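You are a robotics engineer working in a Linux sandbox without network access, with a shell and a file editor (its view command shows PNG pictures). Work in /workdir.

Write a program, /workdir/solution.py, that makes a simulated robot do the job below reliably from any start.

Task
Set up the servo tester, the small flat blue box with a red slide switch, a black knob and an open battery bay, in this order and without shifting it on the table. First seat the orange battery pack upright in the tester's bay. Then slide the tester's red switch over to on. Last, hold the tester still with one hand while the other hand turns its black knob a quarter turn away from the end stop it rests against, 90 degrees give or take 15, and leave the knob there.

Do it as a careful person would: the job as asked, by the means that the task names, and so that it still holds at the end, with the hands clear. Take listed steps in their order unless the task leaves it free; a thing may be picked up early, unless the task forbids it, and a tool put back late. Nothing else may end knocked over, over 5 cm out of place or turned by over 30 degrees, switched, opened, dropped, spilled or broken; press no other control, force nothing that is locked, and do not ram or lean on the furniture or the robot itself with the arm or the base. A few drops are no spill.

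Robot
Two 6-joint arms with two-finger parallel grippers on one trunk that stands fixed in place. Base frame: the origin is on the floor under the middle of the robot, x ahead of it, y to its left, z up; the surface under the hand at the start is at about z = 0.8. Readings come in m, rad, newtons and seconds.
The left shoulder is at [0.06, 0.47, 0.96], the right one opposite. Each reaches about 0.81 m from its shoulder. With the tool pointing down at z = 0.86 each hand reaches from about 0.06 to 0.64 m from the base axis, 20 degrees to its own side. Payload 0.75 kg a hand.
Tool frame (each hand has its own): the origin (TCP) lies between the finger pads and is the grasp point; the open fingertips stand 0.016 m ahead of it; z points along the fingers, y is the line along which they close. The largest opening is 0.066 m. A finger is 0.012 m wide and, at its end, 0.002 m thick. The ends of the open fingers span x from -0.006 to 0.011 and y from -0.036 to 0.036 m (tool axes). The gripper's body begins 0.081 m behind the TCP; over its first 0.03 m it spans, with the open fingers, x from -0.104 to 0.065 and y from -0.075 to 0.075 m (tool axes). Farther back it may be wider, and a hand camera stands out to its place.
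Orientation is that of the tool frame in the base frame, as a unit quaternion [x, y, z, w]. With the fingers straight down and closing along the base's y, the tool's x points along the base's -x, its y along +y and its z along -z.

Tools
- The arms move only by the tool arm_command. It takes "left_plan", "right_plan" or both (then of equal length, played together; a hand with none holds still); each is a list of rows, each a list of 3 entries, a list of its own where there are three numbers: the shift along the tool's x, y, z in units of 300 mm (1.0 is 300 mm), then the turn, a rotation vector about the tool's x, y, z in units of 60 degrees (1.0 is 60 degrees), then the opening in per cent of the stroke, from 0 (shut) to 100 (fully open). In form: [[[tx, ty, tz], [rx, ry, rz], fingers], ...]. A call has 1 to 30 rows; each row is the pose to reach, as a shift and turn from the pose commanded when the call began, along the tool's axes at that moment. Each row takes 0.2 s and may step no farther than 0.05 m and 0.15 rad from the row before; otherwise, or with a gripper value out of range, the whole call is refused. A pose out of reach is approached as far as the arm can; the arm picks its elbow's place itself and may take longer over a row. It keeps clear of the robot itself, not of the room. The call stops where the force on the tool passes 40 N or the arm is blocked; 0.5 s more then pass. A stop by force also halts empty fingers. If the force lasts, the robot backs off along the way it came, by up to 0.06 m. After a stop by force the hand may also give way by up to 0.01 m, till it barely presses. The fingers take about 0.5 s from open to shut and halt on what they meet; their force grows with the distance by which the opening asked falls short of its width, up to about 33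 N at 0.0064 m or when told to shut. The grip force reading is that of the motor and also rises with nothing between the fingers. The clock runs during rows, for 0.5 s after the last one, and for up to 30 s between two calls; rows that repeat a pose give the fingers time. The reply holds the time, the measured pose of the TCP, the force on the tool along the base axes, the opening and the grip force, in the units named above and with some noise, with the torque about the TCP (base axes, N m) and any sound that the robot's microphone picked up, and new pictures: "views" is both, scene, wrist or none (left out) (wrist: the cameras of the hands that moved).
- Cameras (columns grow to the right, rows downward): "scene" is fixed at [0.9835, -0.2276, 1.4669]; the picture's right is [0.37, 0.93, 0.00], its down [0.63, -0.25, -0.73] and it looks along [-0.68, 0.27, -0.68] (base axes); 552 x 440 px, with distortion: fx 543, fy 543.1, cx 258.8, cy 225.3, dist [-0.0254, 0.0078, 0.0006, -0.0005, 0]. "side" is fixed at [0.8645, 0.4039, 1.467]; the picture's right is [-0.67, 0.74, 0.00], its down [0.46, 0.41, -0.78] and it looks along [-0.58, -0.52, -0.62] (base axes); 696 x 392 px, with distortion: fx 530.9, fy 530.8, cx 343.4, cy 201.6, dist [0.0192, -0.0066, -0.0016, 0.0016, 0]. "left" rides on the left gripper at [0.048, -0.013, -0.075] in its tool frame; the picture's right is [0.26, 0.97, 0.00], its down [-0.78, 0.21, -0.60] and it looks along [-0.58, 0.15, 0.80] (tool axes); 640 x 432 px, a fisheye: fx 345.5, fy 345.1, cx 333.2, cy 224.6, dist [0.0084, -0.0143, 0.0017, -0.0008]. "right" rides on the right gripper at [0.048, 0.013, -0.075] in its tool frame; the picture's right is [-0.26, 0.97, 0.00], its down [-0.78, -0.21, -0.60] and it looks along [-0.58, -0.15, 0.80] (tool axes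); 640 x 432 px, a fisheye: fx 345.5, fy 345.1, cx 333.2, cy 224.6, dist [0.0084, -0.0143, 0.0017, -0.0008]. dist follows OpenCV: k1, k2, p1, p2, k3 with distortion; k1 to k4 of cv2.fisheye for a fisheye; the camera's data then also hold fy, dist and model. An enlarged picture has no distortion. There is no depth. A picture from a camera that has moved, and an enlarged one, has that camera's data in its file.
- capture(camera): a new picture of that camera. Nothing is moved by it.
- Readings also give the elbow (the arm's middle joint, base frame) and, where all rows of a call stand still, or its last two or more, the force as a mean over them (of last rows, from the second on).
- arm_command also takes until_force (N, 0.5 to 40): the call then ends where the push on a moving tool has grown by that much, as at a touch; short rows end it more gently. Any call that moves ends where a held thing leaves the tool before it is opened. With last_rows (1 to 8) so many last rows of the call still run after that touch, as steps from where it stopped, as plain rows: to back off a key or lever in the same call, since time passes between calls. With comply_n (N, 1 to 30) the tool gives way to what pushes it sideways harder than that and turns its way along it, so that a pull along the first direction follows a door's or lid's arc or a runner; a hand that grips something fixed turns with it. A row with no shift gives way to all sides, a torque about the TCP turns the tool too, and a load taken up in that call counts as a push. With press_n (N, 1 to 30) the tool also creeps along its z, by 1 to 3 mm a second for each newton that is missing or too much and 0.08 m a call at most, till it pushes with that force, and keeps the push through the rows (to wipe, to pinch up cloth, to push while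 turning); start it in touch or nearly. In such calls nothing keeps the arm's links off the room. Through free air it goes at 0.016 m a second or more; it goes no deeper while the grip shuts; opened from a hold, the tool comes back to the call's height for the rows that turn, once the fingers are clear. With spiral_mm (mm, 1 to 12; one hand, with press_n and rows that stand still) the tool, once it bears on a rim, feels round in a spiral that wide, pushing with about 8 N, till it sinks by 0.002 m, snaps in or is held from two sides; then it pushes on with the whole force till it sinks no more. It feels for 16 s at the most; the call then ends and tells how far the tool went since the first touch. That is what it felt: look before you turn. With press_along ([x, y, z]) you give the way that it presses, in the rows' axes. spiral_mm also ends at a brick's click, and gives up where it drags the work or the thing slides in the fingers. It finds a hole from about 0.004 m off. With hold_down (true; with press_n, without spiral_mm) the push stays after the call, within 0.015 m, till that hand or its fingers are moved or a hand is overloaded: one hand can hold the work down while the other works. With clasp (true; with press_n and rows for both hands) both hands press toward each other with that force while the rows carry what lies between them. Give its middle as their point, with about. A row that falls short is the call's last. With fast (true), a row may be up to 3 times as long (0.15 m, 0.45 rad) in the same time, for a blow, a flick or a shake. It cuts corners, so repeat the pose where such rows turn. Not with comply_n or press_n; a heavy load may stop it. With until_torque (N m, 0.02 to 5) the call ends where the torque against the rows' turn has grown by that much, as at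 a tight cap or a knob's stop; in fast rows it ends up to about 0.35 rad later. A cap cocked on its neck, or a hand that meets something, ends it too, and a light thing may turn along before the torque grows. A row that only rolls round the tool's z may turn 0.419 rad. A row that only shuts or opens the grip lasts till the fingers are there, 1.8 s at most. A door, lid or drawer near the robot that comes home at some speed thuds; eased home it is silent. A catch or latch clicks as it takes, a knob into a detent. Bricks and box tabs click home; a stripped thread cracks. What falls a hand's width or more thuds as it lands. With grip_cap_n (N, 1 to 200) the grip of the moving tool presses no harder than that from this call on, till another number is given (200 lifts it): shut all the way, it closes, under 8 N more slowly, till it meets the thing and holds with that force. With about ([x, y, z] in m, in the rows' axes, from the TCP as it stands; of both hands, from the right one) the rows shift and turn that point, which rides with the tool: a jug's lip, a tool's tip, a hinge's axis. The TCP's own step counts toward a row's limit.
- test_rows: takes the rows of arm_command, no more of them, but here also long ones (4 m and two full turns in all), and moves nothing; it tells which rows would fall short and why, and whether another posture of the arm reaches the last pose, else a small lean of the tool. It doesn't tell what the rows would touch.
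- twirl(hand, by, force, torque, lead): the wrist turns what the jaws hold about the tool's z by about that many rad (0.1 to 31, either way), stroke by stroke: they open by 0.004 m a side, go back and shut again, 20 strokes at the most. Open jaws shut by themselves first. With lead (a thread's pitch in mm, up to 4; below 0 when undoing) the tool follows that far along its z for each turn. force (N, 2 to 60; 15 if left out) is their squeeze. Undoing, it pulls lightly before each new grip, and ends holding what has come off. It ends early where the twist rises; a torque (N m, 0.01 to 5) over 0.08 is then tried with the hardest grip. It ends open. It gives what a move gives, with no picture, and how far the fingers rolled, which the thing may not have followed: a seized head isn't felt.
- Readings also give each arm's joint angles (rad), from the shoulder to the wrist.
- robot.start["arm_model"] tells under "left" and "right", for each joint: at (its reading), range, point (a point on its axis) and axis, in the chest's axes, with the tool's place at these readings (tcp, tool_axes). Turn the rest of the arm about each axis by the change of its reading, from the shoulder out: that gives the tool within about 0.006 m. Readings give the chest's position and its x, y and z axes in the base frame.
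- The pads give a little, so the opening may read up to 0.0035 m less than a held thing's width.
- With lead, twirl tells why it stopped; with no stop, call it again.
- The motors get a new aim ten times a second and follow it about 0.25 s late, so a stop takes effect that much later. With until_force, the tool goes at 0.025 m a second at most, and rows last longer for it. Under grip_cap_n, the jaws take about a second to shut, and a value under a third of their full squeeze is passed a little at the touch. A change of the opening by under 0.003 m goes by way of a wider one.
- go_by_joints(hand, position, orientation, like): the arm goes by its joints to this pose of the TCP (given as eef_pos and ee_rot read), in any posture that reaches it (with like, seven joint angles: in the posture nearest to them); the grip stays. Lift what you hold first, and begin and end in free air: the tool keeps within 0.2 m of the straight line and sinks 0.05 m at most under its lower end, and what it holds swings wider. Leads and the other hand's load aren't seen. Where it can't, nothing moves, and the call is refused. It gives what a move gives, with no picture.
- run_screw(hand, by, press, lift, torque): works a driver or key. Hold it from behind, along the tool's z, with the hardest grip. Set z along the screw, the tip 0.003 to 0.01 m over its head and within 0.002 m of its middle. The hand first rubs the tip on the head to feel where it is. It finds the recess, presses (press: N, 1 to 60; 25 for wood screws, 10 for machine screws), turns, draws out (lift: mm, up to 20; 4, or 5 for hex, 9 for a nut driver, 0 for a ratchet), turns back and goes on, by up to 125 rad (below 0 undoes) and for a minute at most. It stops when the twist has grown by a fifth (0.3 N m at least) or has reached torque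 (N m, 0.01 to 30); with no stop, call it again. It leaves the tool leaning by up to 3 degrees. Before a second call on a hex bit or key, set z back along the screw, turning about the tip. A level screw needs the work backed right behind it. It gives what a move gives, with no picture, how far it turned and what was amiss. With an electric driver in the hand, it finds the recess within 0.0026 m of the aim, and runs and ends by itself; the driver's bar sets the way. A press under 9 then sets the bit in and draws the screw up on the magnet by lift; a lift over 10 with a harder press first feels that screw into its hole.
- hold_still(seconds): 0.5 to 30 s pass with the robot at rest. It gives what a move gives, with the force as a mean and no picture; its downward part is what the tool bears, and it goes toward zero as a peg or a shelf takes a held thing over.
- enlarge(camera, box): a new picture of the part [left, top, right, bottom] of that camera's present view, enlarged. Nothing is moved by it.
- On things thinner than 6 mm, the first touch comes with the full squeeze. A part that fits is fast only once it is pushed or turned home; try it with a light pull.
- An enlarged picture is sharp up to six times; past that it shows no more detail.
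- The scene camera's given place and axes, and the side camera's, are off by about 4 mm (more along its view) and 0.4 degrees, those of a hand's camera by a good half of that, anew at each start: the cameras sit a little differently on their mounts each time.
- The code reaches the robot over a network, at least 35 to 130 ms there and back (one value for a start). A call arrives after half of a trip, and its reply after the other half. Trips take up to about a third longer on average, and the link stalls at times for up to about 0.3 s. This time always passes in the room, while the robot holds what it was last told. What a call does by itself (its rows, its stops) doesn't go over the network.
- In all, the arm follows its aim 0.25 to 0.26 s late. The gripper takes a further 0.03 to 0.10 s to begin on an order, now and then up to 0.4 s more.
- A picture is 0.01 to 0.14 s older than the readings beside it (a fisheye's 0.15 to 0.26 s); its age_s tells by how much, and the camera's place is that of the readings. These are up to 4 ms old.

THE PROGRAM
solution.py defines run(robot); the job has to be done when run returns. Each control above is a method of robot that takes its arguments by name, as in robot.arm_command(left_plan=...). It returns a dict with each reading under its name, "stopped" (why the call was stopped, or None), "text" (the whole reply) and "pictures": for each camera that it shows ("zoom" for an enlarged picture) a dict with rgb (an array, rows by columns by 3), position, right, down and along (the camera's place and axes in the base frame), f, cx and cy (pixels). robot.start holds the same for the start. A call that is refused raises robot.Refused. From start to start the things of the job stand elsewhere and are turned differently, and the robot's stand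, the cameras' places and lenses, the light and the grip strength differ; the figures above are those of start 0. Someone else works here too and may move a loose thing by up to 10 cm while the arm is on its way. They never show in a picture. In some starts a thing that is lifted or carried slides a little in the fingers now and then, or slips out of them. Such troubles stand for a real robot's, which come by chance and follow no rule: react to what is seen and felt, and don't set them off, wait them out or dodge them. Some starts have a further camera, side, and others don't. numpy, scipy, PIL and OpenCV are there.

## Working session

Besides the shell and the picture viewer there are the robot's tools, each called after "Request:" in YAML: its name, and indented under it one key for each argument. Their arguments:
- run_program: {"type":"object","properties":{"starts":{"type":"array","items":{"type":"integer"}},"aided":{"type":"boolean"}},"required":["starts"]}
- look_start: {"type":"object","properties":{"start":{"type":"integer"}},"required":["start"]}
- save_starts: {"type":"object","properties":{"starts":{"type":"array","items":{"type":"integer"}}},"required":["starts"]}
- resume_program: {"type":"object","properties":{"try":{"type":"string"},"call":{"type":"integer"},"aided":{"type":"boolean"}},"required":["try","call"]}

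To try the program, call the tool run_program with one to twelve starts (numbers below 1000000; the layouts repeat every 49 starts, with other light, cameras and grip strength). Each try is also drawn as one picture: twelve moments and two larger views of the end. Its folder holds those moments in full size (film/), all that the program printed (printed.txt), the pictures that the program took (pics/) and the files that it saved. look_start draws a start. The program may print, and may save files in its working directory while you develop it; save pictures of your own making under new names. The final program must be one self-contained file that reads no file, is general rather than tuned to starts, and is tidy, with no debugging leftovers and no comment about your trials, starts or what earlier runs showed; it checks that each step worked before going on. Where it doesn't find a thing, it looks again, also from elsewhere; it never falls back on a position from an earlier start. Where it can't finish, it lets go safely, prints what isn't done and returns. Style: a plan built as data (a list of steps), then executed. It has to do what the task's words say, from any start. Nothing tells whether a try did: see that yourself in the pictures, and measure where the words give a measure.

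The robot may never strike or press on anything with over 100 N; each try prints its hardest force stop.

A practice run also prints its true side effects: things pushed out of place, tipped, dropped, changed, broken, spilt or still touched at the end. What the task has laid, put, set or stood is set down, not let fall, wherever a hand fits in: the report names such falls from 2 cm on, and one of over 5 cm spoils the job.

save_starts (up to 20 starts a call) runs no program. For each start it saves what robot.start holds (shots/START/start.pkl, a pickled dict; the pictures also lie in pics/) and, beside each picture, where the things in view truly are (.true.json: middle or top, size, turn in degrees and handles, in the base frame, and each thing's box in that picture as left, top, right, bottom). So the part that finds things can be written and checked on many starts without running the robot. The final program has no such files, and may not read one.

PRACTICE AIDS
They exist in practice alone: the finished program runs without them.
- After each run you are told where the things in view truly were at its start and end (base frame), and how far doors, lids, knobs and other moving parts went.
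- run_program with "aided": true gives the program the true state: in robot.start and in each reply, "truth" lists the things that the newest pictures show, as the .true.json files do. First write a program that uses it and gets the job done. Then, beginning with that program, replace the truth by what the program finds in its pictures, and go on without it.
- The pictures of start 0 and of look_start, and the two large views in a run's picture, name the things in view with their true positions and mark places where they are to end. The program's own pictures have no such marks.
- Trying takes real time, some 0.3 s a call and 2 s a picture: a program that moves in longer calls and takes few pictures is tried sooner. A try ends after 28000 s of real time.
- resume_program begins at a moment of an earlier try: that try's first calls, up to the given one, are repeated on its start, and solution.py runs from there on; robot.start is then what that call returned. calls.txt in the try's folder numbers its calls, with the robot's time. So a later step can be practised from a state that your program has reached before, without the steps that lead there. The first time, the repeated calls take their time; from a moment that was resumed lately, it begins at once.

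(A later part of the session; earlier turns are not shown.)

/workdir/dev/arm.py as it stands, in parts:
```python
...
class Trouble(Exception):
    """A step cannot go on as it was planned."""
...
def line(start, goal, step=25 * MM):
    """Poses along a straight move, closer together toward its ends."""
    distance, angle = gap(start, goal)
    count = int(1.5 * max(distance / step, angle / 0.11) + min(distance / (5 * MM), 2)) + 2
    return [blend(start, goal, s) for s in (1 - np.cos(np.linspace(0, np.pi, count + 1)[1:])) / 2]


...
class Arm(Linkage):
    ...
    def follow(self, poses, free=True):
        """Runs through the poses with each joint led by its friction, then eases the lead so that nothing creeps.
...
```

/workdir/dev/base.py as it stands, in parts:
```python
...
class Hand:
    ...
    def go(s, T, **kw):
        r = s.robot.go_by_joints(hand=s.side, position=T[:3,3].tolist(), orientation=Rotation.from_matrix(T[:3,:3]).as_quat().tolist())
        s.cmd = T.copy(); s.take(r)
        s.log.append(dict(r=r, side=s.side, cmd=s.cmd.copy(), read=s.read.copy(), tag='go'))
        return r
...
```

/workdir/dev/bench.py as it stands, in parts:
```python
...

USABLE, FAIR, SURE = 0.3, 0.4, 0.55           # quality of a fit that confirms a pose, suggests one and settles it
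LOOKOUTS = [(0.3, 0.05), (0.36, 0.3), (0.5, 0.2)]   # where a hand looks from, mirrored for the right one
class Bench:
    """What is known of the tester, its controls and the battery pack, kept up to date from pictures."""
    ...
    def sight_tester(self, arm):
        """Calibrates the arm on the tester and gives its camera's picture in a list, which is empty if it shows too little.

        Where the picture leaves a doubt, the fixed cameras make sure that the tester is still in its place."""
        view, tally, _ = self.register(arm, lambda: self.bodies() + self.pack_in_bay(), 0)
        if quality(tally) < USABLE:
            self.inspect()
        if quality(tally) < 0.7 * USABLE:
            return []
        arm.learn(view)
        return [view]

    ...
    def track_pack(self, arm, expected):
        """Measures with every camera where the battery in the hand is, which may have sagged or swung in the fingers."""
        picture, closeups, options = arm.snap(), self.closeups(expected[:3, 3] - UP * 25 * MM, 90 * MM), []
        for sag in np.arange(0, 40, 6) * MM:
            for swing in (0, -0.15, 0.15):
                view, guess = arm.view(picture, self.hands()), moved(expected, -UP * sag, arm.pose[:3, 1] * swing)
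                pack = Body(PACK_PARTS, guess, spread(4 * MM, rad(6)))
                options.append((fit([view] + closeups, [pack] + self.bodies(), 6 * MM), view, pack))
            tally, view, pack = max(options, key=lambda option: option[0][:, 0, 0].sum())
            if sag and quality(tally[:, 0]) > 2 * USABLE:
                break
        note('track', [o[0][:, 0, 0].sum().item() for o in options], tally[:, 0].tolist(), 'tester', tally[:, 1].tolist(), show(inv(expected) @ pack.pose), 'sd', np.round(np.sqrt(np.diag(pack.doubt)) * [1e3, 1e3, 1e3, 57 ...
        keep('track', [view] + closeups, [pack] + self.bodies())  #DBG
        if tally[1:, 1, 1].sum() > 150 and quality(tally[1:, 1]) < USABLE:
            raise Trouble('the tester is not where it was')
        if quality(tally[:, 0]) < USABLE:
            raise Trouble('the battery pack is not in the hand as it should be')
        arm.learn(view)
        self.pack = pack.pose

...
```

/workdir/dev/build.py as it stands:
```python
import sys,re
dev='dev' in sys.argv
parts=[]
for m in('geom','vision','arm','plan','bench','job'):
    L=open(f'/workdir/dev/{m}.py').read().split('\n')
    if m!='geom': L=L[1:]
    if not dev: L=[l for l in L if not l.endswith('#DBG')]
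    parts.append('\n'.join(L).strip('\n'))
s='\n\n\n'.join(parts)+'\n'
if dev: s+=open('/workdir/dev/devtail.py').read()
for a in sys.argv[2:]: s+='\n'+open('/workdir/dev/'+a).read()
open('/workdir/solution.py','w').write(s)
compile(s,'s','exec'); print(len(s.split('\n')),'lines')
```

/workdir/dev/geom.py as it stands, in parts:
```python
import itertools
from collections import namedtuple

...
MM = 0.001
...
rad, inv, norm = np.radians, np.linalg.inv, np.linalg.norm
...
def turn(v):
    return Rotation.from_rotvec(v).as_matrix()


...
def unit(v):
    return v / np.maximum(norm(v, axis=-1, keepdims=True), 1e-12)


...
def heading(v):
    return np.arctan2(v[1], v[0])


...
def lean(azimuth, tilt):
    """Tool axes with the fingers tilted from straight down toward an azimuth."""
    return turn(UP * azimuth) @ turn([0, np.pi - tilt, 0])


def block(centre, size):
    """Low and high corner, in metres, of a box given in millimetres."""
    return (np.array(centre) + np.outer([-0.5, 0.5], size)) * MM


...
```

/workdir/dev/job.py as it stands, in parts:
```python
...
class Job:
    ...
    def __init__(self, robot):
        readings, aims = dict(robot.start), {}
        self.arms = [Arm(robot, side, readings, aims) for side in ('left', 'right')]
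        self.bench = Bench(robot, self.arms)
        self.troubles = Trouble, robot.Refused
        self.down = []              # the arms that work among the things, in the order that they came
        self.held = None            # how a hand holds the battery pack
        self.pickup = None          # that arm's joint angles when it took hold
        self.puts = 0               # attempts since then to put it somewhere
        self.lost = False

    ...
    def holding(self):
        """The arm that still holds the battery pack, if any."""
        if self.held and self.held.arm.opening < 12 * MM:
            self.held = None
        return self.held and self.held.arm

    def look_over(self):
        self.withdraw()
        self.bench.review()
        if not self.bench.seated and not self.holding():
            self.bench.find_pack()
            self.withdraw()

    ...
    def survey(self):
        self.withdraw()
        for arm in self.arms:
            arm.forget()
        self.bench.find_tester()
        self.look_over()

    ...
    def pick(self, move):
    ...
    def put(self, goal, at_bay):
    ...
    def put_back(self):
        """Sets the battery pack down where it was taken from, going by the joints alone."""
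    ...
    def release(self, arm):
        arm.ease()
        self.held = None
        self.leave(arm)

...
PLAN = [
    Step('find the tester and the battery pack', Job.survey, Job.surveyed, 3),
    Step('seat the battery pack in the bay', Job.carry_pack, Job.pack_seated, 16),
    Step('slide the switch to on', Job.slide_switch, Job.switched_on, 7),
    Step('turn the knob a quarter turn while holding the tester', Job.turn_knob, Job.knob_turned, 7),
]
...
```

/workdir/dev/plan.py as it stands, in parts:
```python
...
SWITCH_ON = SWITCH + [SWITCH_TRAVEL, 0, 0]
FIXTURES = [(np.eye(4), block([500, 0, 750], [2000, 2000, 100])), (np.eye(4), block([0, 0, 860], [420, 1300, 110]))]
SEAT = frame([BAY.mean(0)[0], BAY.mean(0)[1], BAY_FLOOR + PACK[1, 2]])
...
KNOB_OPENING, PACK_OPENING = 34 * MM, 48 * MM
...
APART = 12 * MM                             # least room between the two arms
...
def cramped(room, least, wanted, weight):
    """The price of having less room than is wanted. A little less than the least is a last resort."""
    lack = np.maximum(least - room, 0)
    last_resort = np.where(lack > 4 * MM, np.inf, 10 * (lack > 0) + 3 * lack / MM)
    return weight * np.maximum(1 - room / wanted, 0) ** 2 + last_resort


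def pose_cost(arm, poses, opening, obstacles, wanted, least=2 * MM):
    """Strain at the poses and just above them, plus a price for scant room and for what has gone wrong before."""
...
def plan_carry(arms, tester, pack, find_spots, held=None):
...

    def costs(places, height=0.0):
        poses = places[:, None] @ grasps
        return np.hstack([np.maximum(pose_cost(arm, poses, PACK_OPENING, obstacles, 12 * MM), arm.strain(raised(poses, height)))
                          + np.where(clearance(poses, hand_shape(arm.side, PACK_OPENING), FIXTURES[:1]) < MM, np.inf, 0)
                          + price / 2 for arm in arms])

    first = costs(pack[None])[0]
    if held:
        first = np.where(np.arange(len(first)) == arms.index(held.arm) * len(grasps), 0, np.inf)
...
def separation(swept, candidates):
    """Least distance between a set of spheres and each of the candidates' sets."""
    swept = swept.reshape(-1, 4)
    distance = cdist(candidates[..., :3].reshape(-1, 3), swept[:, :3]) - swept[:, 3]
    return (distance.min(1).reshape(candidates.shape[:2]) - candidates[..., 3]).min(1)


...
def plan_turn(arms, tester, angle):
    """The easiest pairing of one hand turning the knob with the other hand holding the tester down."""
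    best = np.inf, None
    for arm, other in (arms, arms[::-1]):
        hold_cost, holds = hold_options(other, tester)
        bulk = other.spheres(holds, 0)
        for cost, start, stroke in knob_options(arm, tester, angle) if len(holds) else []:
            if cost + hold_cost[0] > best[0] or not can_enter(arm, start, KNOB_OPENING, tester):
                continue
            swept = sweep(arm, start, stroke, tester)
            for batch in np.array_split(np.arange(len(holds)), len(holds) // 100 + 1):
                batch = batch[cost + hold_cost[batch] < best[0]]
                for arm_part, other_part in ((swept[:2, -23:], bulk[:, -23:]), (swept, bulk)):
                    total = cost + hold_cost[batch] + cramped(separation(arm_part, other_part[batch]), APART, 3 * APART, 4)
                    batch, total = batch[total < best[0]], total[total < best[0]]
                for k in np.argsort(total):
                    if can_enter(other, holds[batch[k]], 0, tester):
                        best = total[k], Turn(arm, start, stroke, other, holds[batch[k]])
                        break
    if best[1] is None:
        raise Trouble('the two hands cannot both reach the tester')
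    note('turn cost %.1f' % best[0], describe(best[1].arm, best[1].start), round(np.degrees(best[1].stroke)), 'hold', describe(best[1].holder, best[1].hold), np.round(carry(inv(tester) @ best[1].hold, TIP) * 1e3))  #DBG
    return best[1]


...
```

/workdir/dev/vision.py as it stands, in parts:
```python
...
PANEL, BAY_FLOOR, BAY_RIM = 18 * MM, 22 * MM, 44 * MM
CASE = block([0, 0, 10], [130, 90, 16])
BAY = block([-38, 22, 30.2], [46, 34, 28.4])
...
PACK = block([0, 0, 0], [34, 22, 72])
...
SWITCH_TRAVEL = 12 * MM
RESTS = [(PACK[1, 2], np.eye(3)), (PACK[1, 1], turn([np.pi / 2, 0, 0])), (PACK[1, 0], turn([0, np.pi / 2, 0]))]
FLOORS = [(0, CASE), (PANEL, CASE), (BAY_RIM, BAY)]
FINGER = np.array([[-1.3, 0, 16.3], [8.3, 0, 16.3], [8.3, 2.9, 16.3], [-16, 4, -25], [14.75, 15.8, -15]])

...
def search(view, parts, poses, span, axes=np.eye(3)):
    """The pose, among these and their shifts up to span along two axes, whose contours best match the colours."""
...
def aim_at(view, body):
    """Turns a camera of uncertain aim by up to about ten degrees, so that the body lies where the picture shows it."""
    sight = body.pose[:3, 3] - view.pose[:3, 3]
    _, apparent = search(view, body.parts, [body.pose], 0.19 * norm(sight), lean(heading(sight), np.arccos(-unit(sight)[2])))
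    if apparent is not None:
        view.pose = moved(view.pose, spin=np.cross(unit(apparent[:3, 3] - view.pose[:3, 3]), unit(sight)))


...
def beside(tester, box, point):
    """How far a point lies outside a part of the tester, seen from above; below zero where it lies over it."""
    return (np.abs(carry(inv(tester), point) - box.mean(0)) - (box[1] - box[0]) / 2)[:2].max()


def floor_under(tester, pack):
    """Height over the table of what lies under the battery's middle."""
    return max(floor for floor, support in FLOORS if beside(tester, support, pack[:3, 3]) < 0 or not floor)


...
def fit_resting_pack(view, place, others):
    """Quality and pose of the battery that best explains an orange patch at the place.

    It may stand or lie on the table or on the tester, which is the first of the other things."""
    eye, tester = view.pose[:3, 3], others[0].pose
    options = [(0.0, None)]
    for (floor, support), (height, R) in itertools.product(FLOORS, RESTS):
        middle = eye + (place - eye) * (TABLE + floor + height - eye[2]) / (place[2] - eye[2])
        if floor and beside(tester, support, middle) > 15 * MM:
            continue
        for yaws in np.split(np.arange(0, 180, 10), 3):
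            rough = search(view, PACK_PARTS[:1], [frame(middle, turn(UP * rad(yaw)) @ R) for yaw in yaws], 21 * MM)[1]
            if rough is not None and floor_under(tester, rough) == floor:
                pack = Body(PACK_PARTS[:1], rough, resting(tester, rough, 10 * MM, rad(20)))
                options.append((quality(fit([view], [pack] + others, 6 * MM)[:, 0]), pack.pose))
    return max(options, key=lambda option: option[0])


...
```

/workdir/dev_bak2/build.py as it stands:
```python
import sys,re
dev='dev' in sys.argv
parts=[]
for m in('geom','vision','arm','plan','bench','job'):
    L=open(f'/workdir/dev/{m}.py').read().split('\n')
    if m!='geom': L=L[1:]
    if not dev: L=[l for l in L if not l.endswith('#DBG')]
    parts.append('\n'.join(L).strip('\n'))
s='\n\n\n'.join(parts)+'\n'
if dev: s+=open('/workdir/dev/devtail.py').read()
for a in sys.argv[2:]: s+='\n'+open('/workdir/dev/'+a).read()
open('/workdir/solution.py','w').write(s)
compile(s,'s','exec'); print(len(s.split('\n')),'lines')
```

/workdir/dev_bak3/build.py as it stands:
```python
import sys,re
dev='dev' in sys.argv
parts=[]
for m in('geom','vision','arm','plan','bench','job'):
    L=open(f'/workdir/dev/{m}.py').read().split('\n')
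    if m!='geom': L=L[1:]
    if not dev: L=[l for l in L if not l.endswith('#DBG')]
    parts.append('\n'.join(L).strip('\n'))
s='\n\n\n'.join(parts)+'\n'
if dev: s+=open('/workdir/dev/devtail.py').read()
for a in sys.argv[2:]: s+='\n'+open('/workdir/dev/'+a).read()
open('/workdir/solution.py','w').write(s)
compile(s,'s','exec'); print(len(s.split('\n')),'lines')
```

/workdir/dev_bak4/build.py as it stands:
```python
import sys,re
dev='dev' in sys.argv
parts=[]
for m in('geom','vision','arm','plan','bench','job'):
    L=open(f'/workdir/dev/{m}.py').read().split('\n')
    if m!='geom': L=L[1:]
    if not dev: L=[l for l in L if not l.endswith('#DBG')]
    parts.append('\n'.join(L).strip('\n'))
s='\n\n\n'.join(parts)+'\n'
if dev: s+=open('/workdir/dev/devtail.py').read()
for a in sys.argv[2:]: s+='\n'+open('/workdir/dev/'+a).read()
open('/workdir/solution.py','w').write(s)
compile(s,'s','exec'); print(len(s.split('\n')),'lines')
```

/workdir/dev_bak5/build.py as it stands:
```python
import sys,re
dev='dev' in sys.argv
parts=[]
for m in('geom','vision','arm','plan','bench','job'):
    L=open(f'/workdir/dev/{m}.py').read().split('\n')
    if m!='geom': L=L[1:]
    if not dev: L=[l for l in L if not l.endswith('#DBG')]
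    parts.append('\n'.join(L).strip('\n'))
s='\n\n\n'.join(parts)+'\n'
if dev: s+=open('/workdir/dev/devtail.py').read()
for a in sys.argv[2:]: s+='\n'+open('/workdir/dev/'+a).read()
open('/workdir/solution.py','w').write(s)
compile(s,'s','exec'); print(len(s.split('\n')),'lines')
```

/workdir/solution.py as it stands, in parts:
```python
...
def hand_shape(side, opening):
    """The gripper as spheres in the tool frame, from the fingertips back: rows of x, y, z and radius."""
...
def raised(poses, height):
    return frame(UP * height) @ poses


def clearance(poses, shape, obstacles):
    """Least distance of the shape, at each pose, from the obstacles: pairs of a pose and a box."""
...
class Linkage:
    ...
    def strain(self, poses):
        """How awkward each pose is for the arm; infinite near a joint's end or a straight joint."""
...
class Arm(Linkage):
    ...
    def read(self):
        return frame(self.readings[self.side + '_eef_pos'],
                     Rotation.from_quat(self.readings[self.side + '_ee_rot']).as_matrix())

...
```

```bash
cd /workdir/dev; python3 - <<'E'
def sub(f,a,b):
    s=open(f).read(); assert s.count(a)==1,(f,a,s.count(a)); open(f,'w').write(s.replace(a,b))
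sub('geom.py','import itertools\n','''"""Sets up the servo tester: seats the battery pack, slides the switch on and turns the knob a quarter turn.

The job is the list PLAN at the end of the file. Each step has an action, and a check that goes by fresh pictures.
The things are found by fitting their shapes to the edges in the pictures. The same fits calibrate each arm from its
hand's camera, and the grasps and touches are chosen anew from where the things stand.
"""
import itertools
''')
sub('vision.py','''    _, apparent = search(view, body.parts, [body.pose], 0.19 * norm(sight), lean(heading(sight), np.arccos(-unit(sight)[2])))
''','''    across = lean(heading(sight), np.arccos(-unit(sight)[2]))
    _, apparent = search(view, body.parts, [body.pose], 0.19 * norm(sight), across)
''')
sub('vision.py','''FLOORS = [(0, CASE), (PANEL, CASE), (BAY_RIM, BAY)]
''','''FLOORS = [(0, block([0, 0, 0], [4000, 4000, 0])), (PANEL, CASE), (BAY_RIM, BAY)]
''')
sub('vision.py','''RESTS = [(PACK''','''# The battery's ways to rest (height of its middle, axes), and what it may rest on (height, extent).
RESTS = [(PACK''')
sub('vision.py','''FINGER = np''','''# Corners of a finger in the tool frame, in millimetres, with y counted from its pad.
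FINGER = np''')
sub('vision.py',' < 0 or not floor)',' < 0)')
sub('vision.py','if floor and beside(','if beside(')
sub('plan.py','''    def costs(places, height=0.0):
        poses = places[:, None] @ grasps
        return np.hstack([np.maximum(pose_cost(arm, poses, PACK_OPENING, obstacles, 12 * MM), arm.strain(raised(poses, height)))
                          + np.where(clearance(poses, hand_shape(arm.side, PACK_OPENING), FIXTURES[:1]) < MM, np.inf, 0)
                          + price / 2 for arm in arms])
''','''    def costs(places, height=0.0):
        poses, columns = places[:, None] @ grasps, []
        for arm in arms:
            cost = pose_cost(arm, poses, PACK_OPENING, obstacles, 12 * MM)
            cost[clearance(poses, hand_shape(arm.side, PACK_OPENING), FIXTURES[:1]) < MM] = np.inf
            columns.append(np.maximum(cost, arm.strain(raised(poses, height))) + price / 2)
        return np.hstack(columns)
''')
sub('plan.py','''                    total = cost + hold_cost[batch] + cramped(separation(arm_part, other_part[batch]), APART, 3 * APART, 4)
''','''                    room = separation(arm_part, other_part[batch])
                    total = cost + hold_cost[batch] + cramped(room, APART, 3 * APART, 4)
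''')
sub('plan.py','''FIXTURES = [(np''','''# The table and the robot's trunk.
FIXTURES = [(np''')
sub('bench.py','''"""Calibrates the arm on the tester and gives its camera's picture in a list, which is empty if it shows too little.''','''"""Calibrates the arm on the tester. Gives its camera's picture in a list, or none if that shows too little.''')
sub('bench.py','''"""Measures with every camera where the battery in the hand is, which may have sagged or swung in the fingers."""''','''"""Measures with every camera where the held battery is, which may have sagged or swung in the fingers."""''')
sub('bench.py','''USABLE, FAIR, SURE = 0.3, 0.4, 0.55           # quality of a fit that confirms a pose, suggests one and settles it''','''USABLE, FAIR, SURE = 0.3, 0.4, 0.55                 # quality of a fit that confirms a pose, suggests one, settles it''')
sub('job.py','''        self.troubles = Trouble, robot.Refused
''','''        self.troubles = Trouble, robot.Refused, np.linalg.LinAlgError
''')
E
python3 build.py; cd ..; awk 'length>120{print FILENAME": "FNR": "length": "$0}' solution.py; sed -n '/^# -* the job/,$p' solution.py
```

```text
1701 lines
# ------------------------------------------------------------------ the job

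QUARTER_TURN = rad(90)
HOLD_FORCE = 9


class Job:
    """The steps' actions and checks, and the way back to order after trouble."""

    def __init__(self, robot):
        readings, aims = dict(robot.start), {}
        self.arms = [Arm(robot, side, readings, aims) for side in ('left', 'right')]
        self.bench = Bench(robot, self.arms)
        self.troubles = Trouble, robot.Refused, np.linalg.LinAlgError
        self.down = []              # the arms that work among the things, in the order that they came
        self.held = None            # how a hand holds the battery pack
        self.pickup = None          # that arm's joint angles when it took hold
        self.puts = 0               # attempts since then to put it somewhere
        self.lost = False

    def perform(self, step):
        """Works at a step until its check passes. After trouble the hands withdraw and all is looked over anew."""
        for _ in range(step.tries):
            if not self.lost and step.done(self):
                break
            try:
                (Job.survey if self.lost else step.act)(self)
                self.lost = False
            except self.troubles as trouble:
                print(f'While trying to {step.name}: {trouble}.')
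                self.lost = True
                for arm in self.down:
                    arm.shunned.append(arm.pose[:3, :3])
        return not self.lost and step.done(self)

    # ---- coming and going

    def calibrate(self, arm, pose):
        """Has the hand sight the tester from the vantage of a pose or, failing that and given room, from overhead."""
        bench = self.bench
        vantage = arm.vantage(pose, bench.tester)
        arm.travel(vantage)
        sights = bench.sight_tester(arm)
        if not sights and self.down == [arm]:
            for lookout in (arm.overhead(bench.tester[:3, 3]), vantage):
                arm.travel(lookout)
                sights += bench.sight_tester(arm)
        if not sights:
            raise Trouble(f'the {arm.side} hand does not see the tester where it should')

    def enter(self, arm, pose, opening):
        """Brings the hand to just above a pose at the tester, calibrating it on the way."""
        self.down.append(arm)
        arm.grip = opening
        self.calibrate(arm, pose)
        arm.move(raised(pose, HOVER))
        self.bench.sight_tester(arm)

    def descend(self, arm, pose):
        arm.move(raised(pose, 9 * MM), 2 * MM)
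        arm.move(pose, 1.2 * MM)
        if arm.miss(pose) > 4 * MM:
            raise Trouble(f'the {arm.side} hand does not get down to its place')

    def leave(self, arm):
        """Lifts a hand off what it works at, back to its vantage. Only the battery pack stays held."""
        carrying = self.holding() is arm
        arm.ease()
        if not carrying and arm.opening > arm.grip + 5 * MM:
            arm.set_grip(arm.opening + 14 * MM)
        pose = arm.pose
        lifted = raised(pose, 32 * MM if carrying else HOVER)
        arm.follow(line(pose, lifted) + line(lifted, arm.vantage(pose, self.bench.tester)))
        self.down.remove(arm)

    def withdraw(self):
        """Parks both hands, the last to come first."""
        for arm in sorted(self.arms, key=lambda arm: -self.down.index(arm) if arm in self.down else -2):
            if arm in self.down:
                self.leave(arm)
            arm.park()

    def holding(self):
        """The arm that still holds the battery pack, if any."""
        if self.held and self.held.arm.opening < 12 * MM:
            self.held = None
        return self.held and self.held.arm

    def look_over(self):
        self.withdraw()
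        self.bench.review()
        if not self.bench.seated and not self.holding():
            self.bench.find_pack()
            self.withdraw()

    def let_go(self):
        """Stands a held battery pack back where it came from, and clears the hands."""
        for act in (self.withdraw, lambda: self.holding() and self.put_back(), self.withdraw):
            try:
                act()
            except self.troubles as trouble:
                print(f'While letting go: {trouble}.')

    # ---- survey

    def survey(self):
        self.withdraw()
        for arm in self.arms:
            arm.forget()
        self.bench.find_tester()
        self.look_over()

    def surveyed(self):
        return self.bench.pack is not None

    # ---- battery pack

    def carry_pack(self):
        """Takes the battery pack to the bay, or else to a spot where it can be grasped better."""
        bench = self.bench
        if self.holding() and self.puts > 1:
            self.put_back()
            self.look_over()
        in_hand = self.holding()
        move, to_seat = plan_carry(self.arms, bench.tester, bench.pack, bench.free_spots, self.held)
        arm = move.arm
        arm.grip = 0 if in_hand else STROKE
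        self.down.append(arm)
        if not in_hand and beside(bench.tester, CASE, bench.pack[:3, 3]) < 20 * MM:
            bench.gauge(arm)
        elif to_seat:
            self.calibrate(arm, raised(move.goal @ move.grasp, 0 if in_hand else -45 * MM))
        if not in_hand:
            self.pick(move)
        self.put(move.goal, to_seat)
        self.look_over()

    def pick(self, move):
        bench, arm = self.bench, move.arm
        planned = bench.missed = bench.pack
        arm.travel(arm.vantage(planned @ move.grasp, planned))
        bench.sight_pack(arm, 8 * MM, rad(10))
        for back in (0.4, 0, 0):
            distance, angle = gap(planned, bench.pack)
            if distance > 30 * MM or angle > rad(15):
                raise Trouble('the battery pack is not where it was')
            grasp = bench.pack @ move.grasp
            if arm.miss(grasp) > 1.5 * MM:
                arm.move(blend(grasp, arm.vantage(grasp, bench.pack), back), 1.0 if back else 1.5 * MM)
                bench.sight_pack(arm, 3 * MM, rad(5))
        arm.set_grip(0)
        if abs(arm.opening - move.width + 1.5 * MM) > 3.5 * MM:
            raise Trouble('the fingers did not close on the battery pack')
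        self.held = move._replace(grasp=inv(bench.pack) @ arm.pose)
        self.pickup, self.puts, bench.missed = arm.q, 0, None

    def check_grasp(self):
        """Measures anew how the battery pack sits in the hand."""
        arm = self.holding()
        if not arm:
            raise Trouble('the battery pack has slipped out of the fingers')
        self.bench.track_pack(arm, arm.pose @ inv(self.held.grasp))
        self.held = self.held._replace(grasp=inv(self.bench.pack) @ arm.pose)

    def put(self, goal, at_bay):
        bench, arm = self.bench, self.held.arm
        self.puts += 1
        depth = BAY_RIM - BAY_FLOOR if at_bay else 0
        arm.travel(arm.drawn_in(raised(goal, depth + 40 * MM) @ self.held.grasp), self.holding)
        self.check_grasp()
        above = raised(goal, depth + 7 * MM)
        arm.move(raised(above, 7 * MM) @ self.held.grasp)
        for _ in range(4):
            arm.move(above @ self.held.grasp, (1 if at_bay else 3) * MM)
            self.check_grasp()
            foot = carry(inv(above) @ bench.pack, -UP * PACK[1, 2])
            if not at_bay or norm(foot[:2]) < 1.2 * MM and gap(above, bench.pack)[1] < rad(2.5):
                break
        for height in (depth - 8 * MM, 2 * MM) if at_bay else (2 * MM,):
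            pose = raised(goal, height) @ self.held.grasp
            arm.follow(line(arm.pose, pose, 8 * MM), free=False)
            if (arm.pose - pose)[2, 3] > 5.5 * MM:
                raise Trouble('the battery pack does not go down')
        arm.press(5)
        self.release(arm)
        bench.seated = at_bay

    def put_back(self):
        """Sets the battery pack down where it was taken from, going by the joints alone."""
        arm = self.held.arm
        self.down.append(arm)
        pose = arm.forward(self.pickup)
        arm.travel(arm.drawn_in(raised(pose, 45 * MM)), self.holding)
        arm.follow(line(arm.pose, pose, 8 * MM), free=False)
        self.release(arm)

    def release(self, arm):
        arm.ease()
        self.held = None
        self.leave(arm)

    def pack_seated(self):
        return self.bench.seated

    # ---- switch

    def slide_switch(self):
        """Pushes the switch's cap along with a fingertip, a few millimetres at a time, until it is at its end."""
        bench, before = self.bench, self.bench.slid
        arm, opening, pose = plan_slide(self.arms, bench.tester, before)
        self.enter(arm, pose, opening)
        self.descend(arm, pose)
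        tester, way, ahead, clicked = bench.tester, bench.tester[:3, 0], 0.0, False
        for _ in range(14):
            least_rest = SWITCH_TRAVEL - max(bench.slid, before + ahead - PUSH_GAP)
            step = MM if clicked else np.clip(least_rest, 2 * MM, 4 * MM)
            arm.follow(line(arm.pose, moved(pose, way * (ahead + step))), free=False)
            ahead = (arm.pose - pose)[:3, 3] @ way
            if clicked:
                bench.slid = SWITCH_TRAVEL
            elif 'click' in arm.heard:
                bench.slid, clicked = SWITCH_TRAVEL - MM, True
            bench.watch_switch(arm)
            shoved = carry(bench.tester - tester, SWITCH.mean(0)) @ way > MM
            if shoved or bench.slid > SWITCH_TRAVEL - 0.6 * MM or ahead > SWITCH_TRAVEL - before + 4 * PUSH_GAP:
                break
        arm.move(moved(arm.pose, -way * PUSH_GAP))
        self.leave(arm)
        self.look_over()

    def switched_on(self):
        return self.bench.slid > SWITCH_TRAVEL - 1.2 * MM

    # ---- knob

    def rest_of_turn(self):
        """The angle that the knob has yet to turn, counterclockwise from above."""
        bench = self.bench
        return bench.end_stop + np.sign(DIAL_MIDDLE - bench.end_stop) * QUARTER_TURN - bench.pointer

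    def turn_knob(self):
        """One hand holds the tester down while the other turns the knob, in as many strokes as it takes."""
        bench = self.bench
        if bench.pointer is None:
            raise Trouble("the knob's pointer is not to be seen")
        for arm in self.arms:
            bench.gauge(arm)
            arm.park()
        arm, start, stroke, holder, hold = plan_turn(self.arms, bench.tester, self.rest_of_turn())
        planned = carry(bench.tester, KNOB_GRIP)
        self.enter(holder, hold, 0)
        self.descend(holder, hold)
        holder.press(HOLD_FORCE)
        self.check_hold(holder, hold)
        self.enter(arm, start, KNOB_OPENING)
        for _ in range(int(QUARTER_TURN / abs(stroke)) + 3):
            angle = np.clip(self.rest_of_turn(), -abs(stroke), abs(stroke))
            axis = carry(bench.tester, KNOB_GRIP)
            first = moved(start, axis - planned)
            self.descend(arm, first if angle * stroke > 0 else moved(first, spin=-UP * angle, pivot=axis))
            self.check_hold(holder, hold)
            self.twist(arm, axis, angle)
            lifted = raised(arm.pose, HOVER)
            arm.follow(line(arm.pose, lifted) + line(lifted, raised(first, HOVER)))
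            bench.read_controls(bench.inspect() + bench.sight_tester(arm))
            if abs(self.rest_of_turn()) < rad(6):
                break
        self.look_over()

    def check_hold(self, holder, hold):
        """Makes sure that the holding hand bears on the tester."""
        holder.keep_pressing()
        if (holder.pose - hold)[2, 3] < -SHORT - 4 * MM:
            raise Trouble('the holding hand has missed the tester')

    def twist(self, arm, axis, angle):
        """Grips the knob, turns it by the angle and lets go."""
        arm.set_grip(0, 12)
        if not 17 * MM < arm.opening < 28 * MM:
            raise Trouble('the fingers did not close on the knob')
        gripped = arm.pose
        arc = swung(gripped, axis, angle, int(abs(angle) / rad(4)) + 2)[1:]
        if arm.q[2] < STRAIGHTISH:
            arc = [arm.stretched(pose, norm(arm.wrist(gripped)) + k * 0.15 * MM) for k, pose in enumerate(arc, 1)]
        arm.follow(arc, free=False)
        self.bench.pointer += rotvec(arm.pose[:3, :3] @ gripped[:3, :3].T)[2]
        arm.set_grip(KNOB_OPENING)

    def knob_turned(self):
        return self.bench.pointer is not None and abs(self.rest_of_turn()) < rad(9)


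Step = namedtuple('Step', 'name act done tries')

PLAN = [
    Step('find the tester and the battery pack', Job.survey, Job.surveyed, 3),
    Step('seat the battery pack in the bay', Job.carry_pack, Job.pack_seated, 16),
    Step('slide the switch to on', Job.slide_switch, Job.switched_on, 7),
    Step('turn the knob a quarter turn while holding the tester', Job.turn_knob, Job.knob_turned, 7),
]


def run(robot):
    job = Job(robot)
    if not all(job.perform(step) for step in PLAN):
        job.let_go()
    undone = [step.name for step in PLAN if not step.done(job)]
    print('Not done: ' + '; '.join(undone) + '.' if undone else 'All steps are done.')
```

```bash
cd /workdir/dev; python3 - <<'E'
def sub(f,a,b):
    s=open(f).read(); assert s.count(a)==1,(f,a,s.count(a)); open(f,'w').write(s.replace(a,b))
sub('job.py','''        self.puts += 1
''','')
sub('job.py','''        self.puts = 0               # attempts since then to put it somewhere
''','''        self.attempts = 0           # at putting it somewhere with that hold
''')
sub('job.py','''        if self.holding() and self.puts > 1:
            self.put_back()
            self.look_over()
''','''        self.attempts += 1
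        if self.holding() and self.attempts > 2:
            self.put_back()
            self.look_over()
''')
sub('job.py','self.pickup, self.puts, bench.missed = arm.q, 0, None','self.pickup, self.attempts, bench.missed = arm.q, 1, None')
sub('job.py','''        arm.follow(line(arm.pose, pose, 8 * MM), free=False)
        self.release(arm)
''','''        if self.holding():
            arm.follow(line(arm.pose, pose, 8 * MM), free=False)
        self.release(arm)
''')
sub('job.py','''"""Takes the battery pack to the bay, or else to a spot where it can be grasped better."""''','''"""Takes the battery pack to the bay, or else to a spot where it can be grasped better.

        A hold with which that has failed twice is given up for a new one."""''')
sub('job.py','''    def pick(self, move):
''','''    def pick(self, move):
        """Closes in on the battery pack, looking again at each stage, and grips it."""
''')
sub('job.py','''    def put(self, goal, at_bay):
''','''    def put(self, goal, at_bay):
        """Lines the held battery pack up over its goal, lowers it until it rests and lets go."""
''')
sub('job.py','''    def survey(self):
''','''    def survey(self):
        """Clears the hands and finds everything afresh, trusting nothing that was measured before."""
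''')
sub('job.py','''    def look_over(self):
''','''    def look_over(self):
        """Clears the hands and sees how things stand."""
''')
E
cat > blind.py <<'E'
_track = Bench.track_pack


def _t(self, arm, expected):
    self.count = getattr(self, 'count', 0) + 1
    if self.count <= (2 if self.tester[0, 3] < 0.45 else 99):
        raise Trouble('blinded on purpose')
    _track(self, arm, expected)


Bench.track_pack = _t
PLAN[2:] = []
PLAN[1] = PLAN[1]._replace(tries=7)
E
python3 build.py dev blind.py
```

```text
1829 lines
```

Request:
run_program:
  starts: [63706,118104]
  aided: true

```text
start 63706: the program ran to its end; ended at 157 s after 89 calls; force stops 0; side effects: none; picture: runs/038_start63706/film.png
truly, at the start (base frame, m): battery pack middle [0.445, 0.236, 0.836], turned 107.0 degrees; servo tester bay top [0.427, 0.066, 0.822], turned -87.0 degrees; servo tester switch middle [0.381, 0.072, 0.825], slid to 0.0 (shut 0.0, open 0.012); servo tester middle [0.407, 0.027, 0.822], turned -87.0 degrees; servo tester knob middle [0.391, -0.008, 0.826], turned to -70.0 degrees (shut -70.0, open 70.0); extension lead plug middle [0.425, 0.028, 0.825], turned -87.0 degrees
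truly, at the end (base frame, m): battery pack middle [0.427, 0.066, 0.858], turned -88.0 degrees; servo tester bay top [0.427, 0.066, 0.822], turned -87.0 degrees; servo tester switch middle [0.381, 0.072, 0.825], slid to 0.0 (shut 0.0, open 0.012); servo tester middle [0.407, 0.027, 0.822], turned -87.0 degrees; servo tester knob middle [0.391, -0.008, 0.826], turned to -70.0 degrees (shut -70.0, open 70.0); extension lead plug middle [0.425, 0.028, 0.825], turned -87.0 degrees; hex driver middle [0.653, -0.58, 0.804], turned 164.0 degrees
truly, parts that move: servo tester switch slides from 0 (shut) to 12 (open) mm: 0 at the start, 0 to 0 on the way, 0 at the end; servo tester knob turns from -70 (shut) to 70 (open) degrees: -70 at the start, -70 to -70 on the way, -70 at the end; servo tester bay contact slides from 0 (shut) to 2 (open) mm: -0 at the start, -0 to 2.1 on the way, 2 at the end; throttle knob turns from -60 (shut) to 60 (open) degrees: -60 at the start, -60 to -60 on the way, -60 at the end; thrust stand arming switch slides from 0 (shut) to 12 (open) mm: 0 at the start, 0 to 0 on the way, 0 at the end
While trying to seat the battery pack in the bay: blinded on purpose.
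While trying to seat the battery pack in the bay: blinded on purpose.
All steps are done.
calls 89 pictures 45 clock 156.2

start 118104: the program ran to its end; ended at 225 s after 101 calls; force stops 0; side effects: none; picture: runs/038_start118104/film.png
truly, at the start (base frame, m): battery pack middle [0.517, 0.262, 0.836], turned 24.0 degrees; servo tester bay top [0.553, 0.077, 0.822], turned -65.0 degrees; servo tester switch middle [0.508, 0.065, 0.825], slid to 0.0 (shut 0.0, open 0.012); servo tester middle [0.549, 0.033, 0.822], turned -65.0 degrees; servo tester knob middle [0.547, -0.005, 0.826], turned to -70.0 degrees (shut -70.0, open 70.0); extension lead plug middle [0.565, 0.04, 0.825], turned -65.0 degrees
truly, at the end (base frame, m): battery pack middle [0.53, 0.26, 0.836], turned 22.0 degrees; servo tester bay top [0.553, 0.077, 0.822], turned -65.0 degrees; servo tester switch middle [0.508, 0.065, 0.825], slid to 0.0 (shut 0.0, open 0.012); servo tester middle [0.549, 0.033, 0.822], turned -65.0 degrees; servo tester knob middle [0.547, -0.005, 0.826], turned to -70.0 degrees (shut -70.0, open 70.0); servo tester bay contact middle [0.553, 0.077, 0.821], slid to -0.0 (shut 0.0, open 0.002); extension lead plug middle [0.565, 0.04, 0.825], turned -65.0 degrees
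truly, parts that move: servo tester switch slides from 0 (shut) to 12 (open) mm: 0 at the start, 0 to 0 on the way, 0 at the end; servo tester knob turns from -70 (shut) to 70 (open) degrees: -70 at the start, -70 to -70 on the way, -70 at the end; servo tester bay contact slides from 0 (shut) to 2 (open) mm: -0 at the start, -0 to -0 on the way, -0 at the end; throttle knob turns from -60 (shut) to 60 (open) degrees: -60 at the start, -60 to -60 on the way, -60 at the end; thrust stand arming switch slides from 0 (shut) to 12 (open) mm: 0 at the start, 0 to 0 on the way, 0 at the end
While trying to seat the battery pack in the bay: blinded on purpose.
While trying to seat the battery pack in the bay: blinded on purpose.
While trying to seat the battery pack in the bay: blinded on purpose.
While trying to seat the battery pack in the bay: blinded on purpose.
Not done: seat the battery pack in the bay.
calls 101 pictures 41 clock 225.3
```

```bash
cd /workdir/dev; python3 build.py; cd ..; awk 'length>120' solution.py | wc -l; grep -nE "DBG|truth|pickle|open\(|note\(" solution.py; cp solution.py final_v1.py
```

```text
1708 lines
0
```

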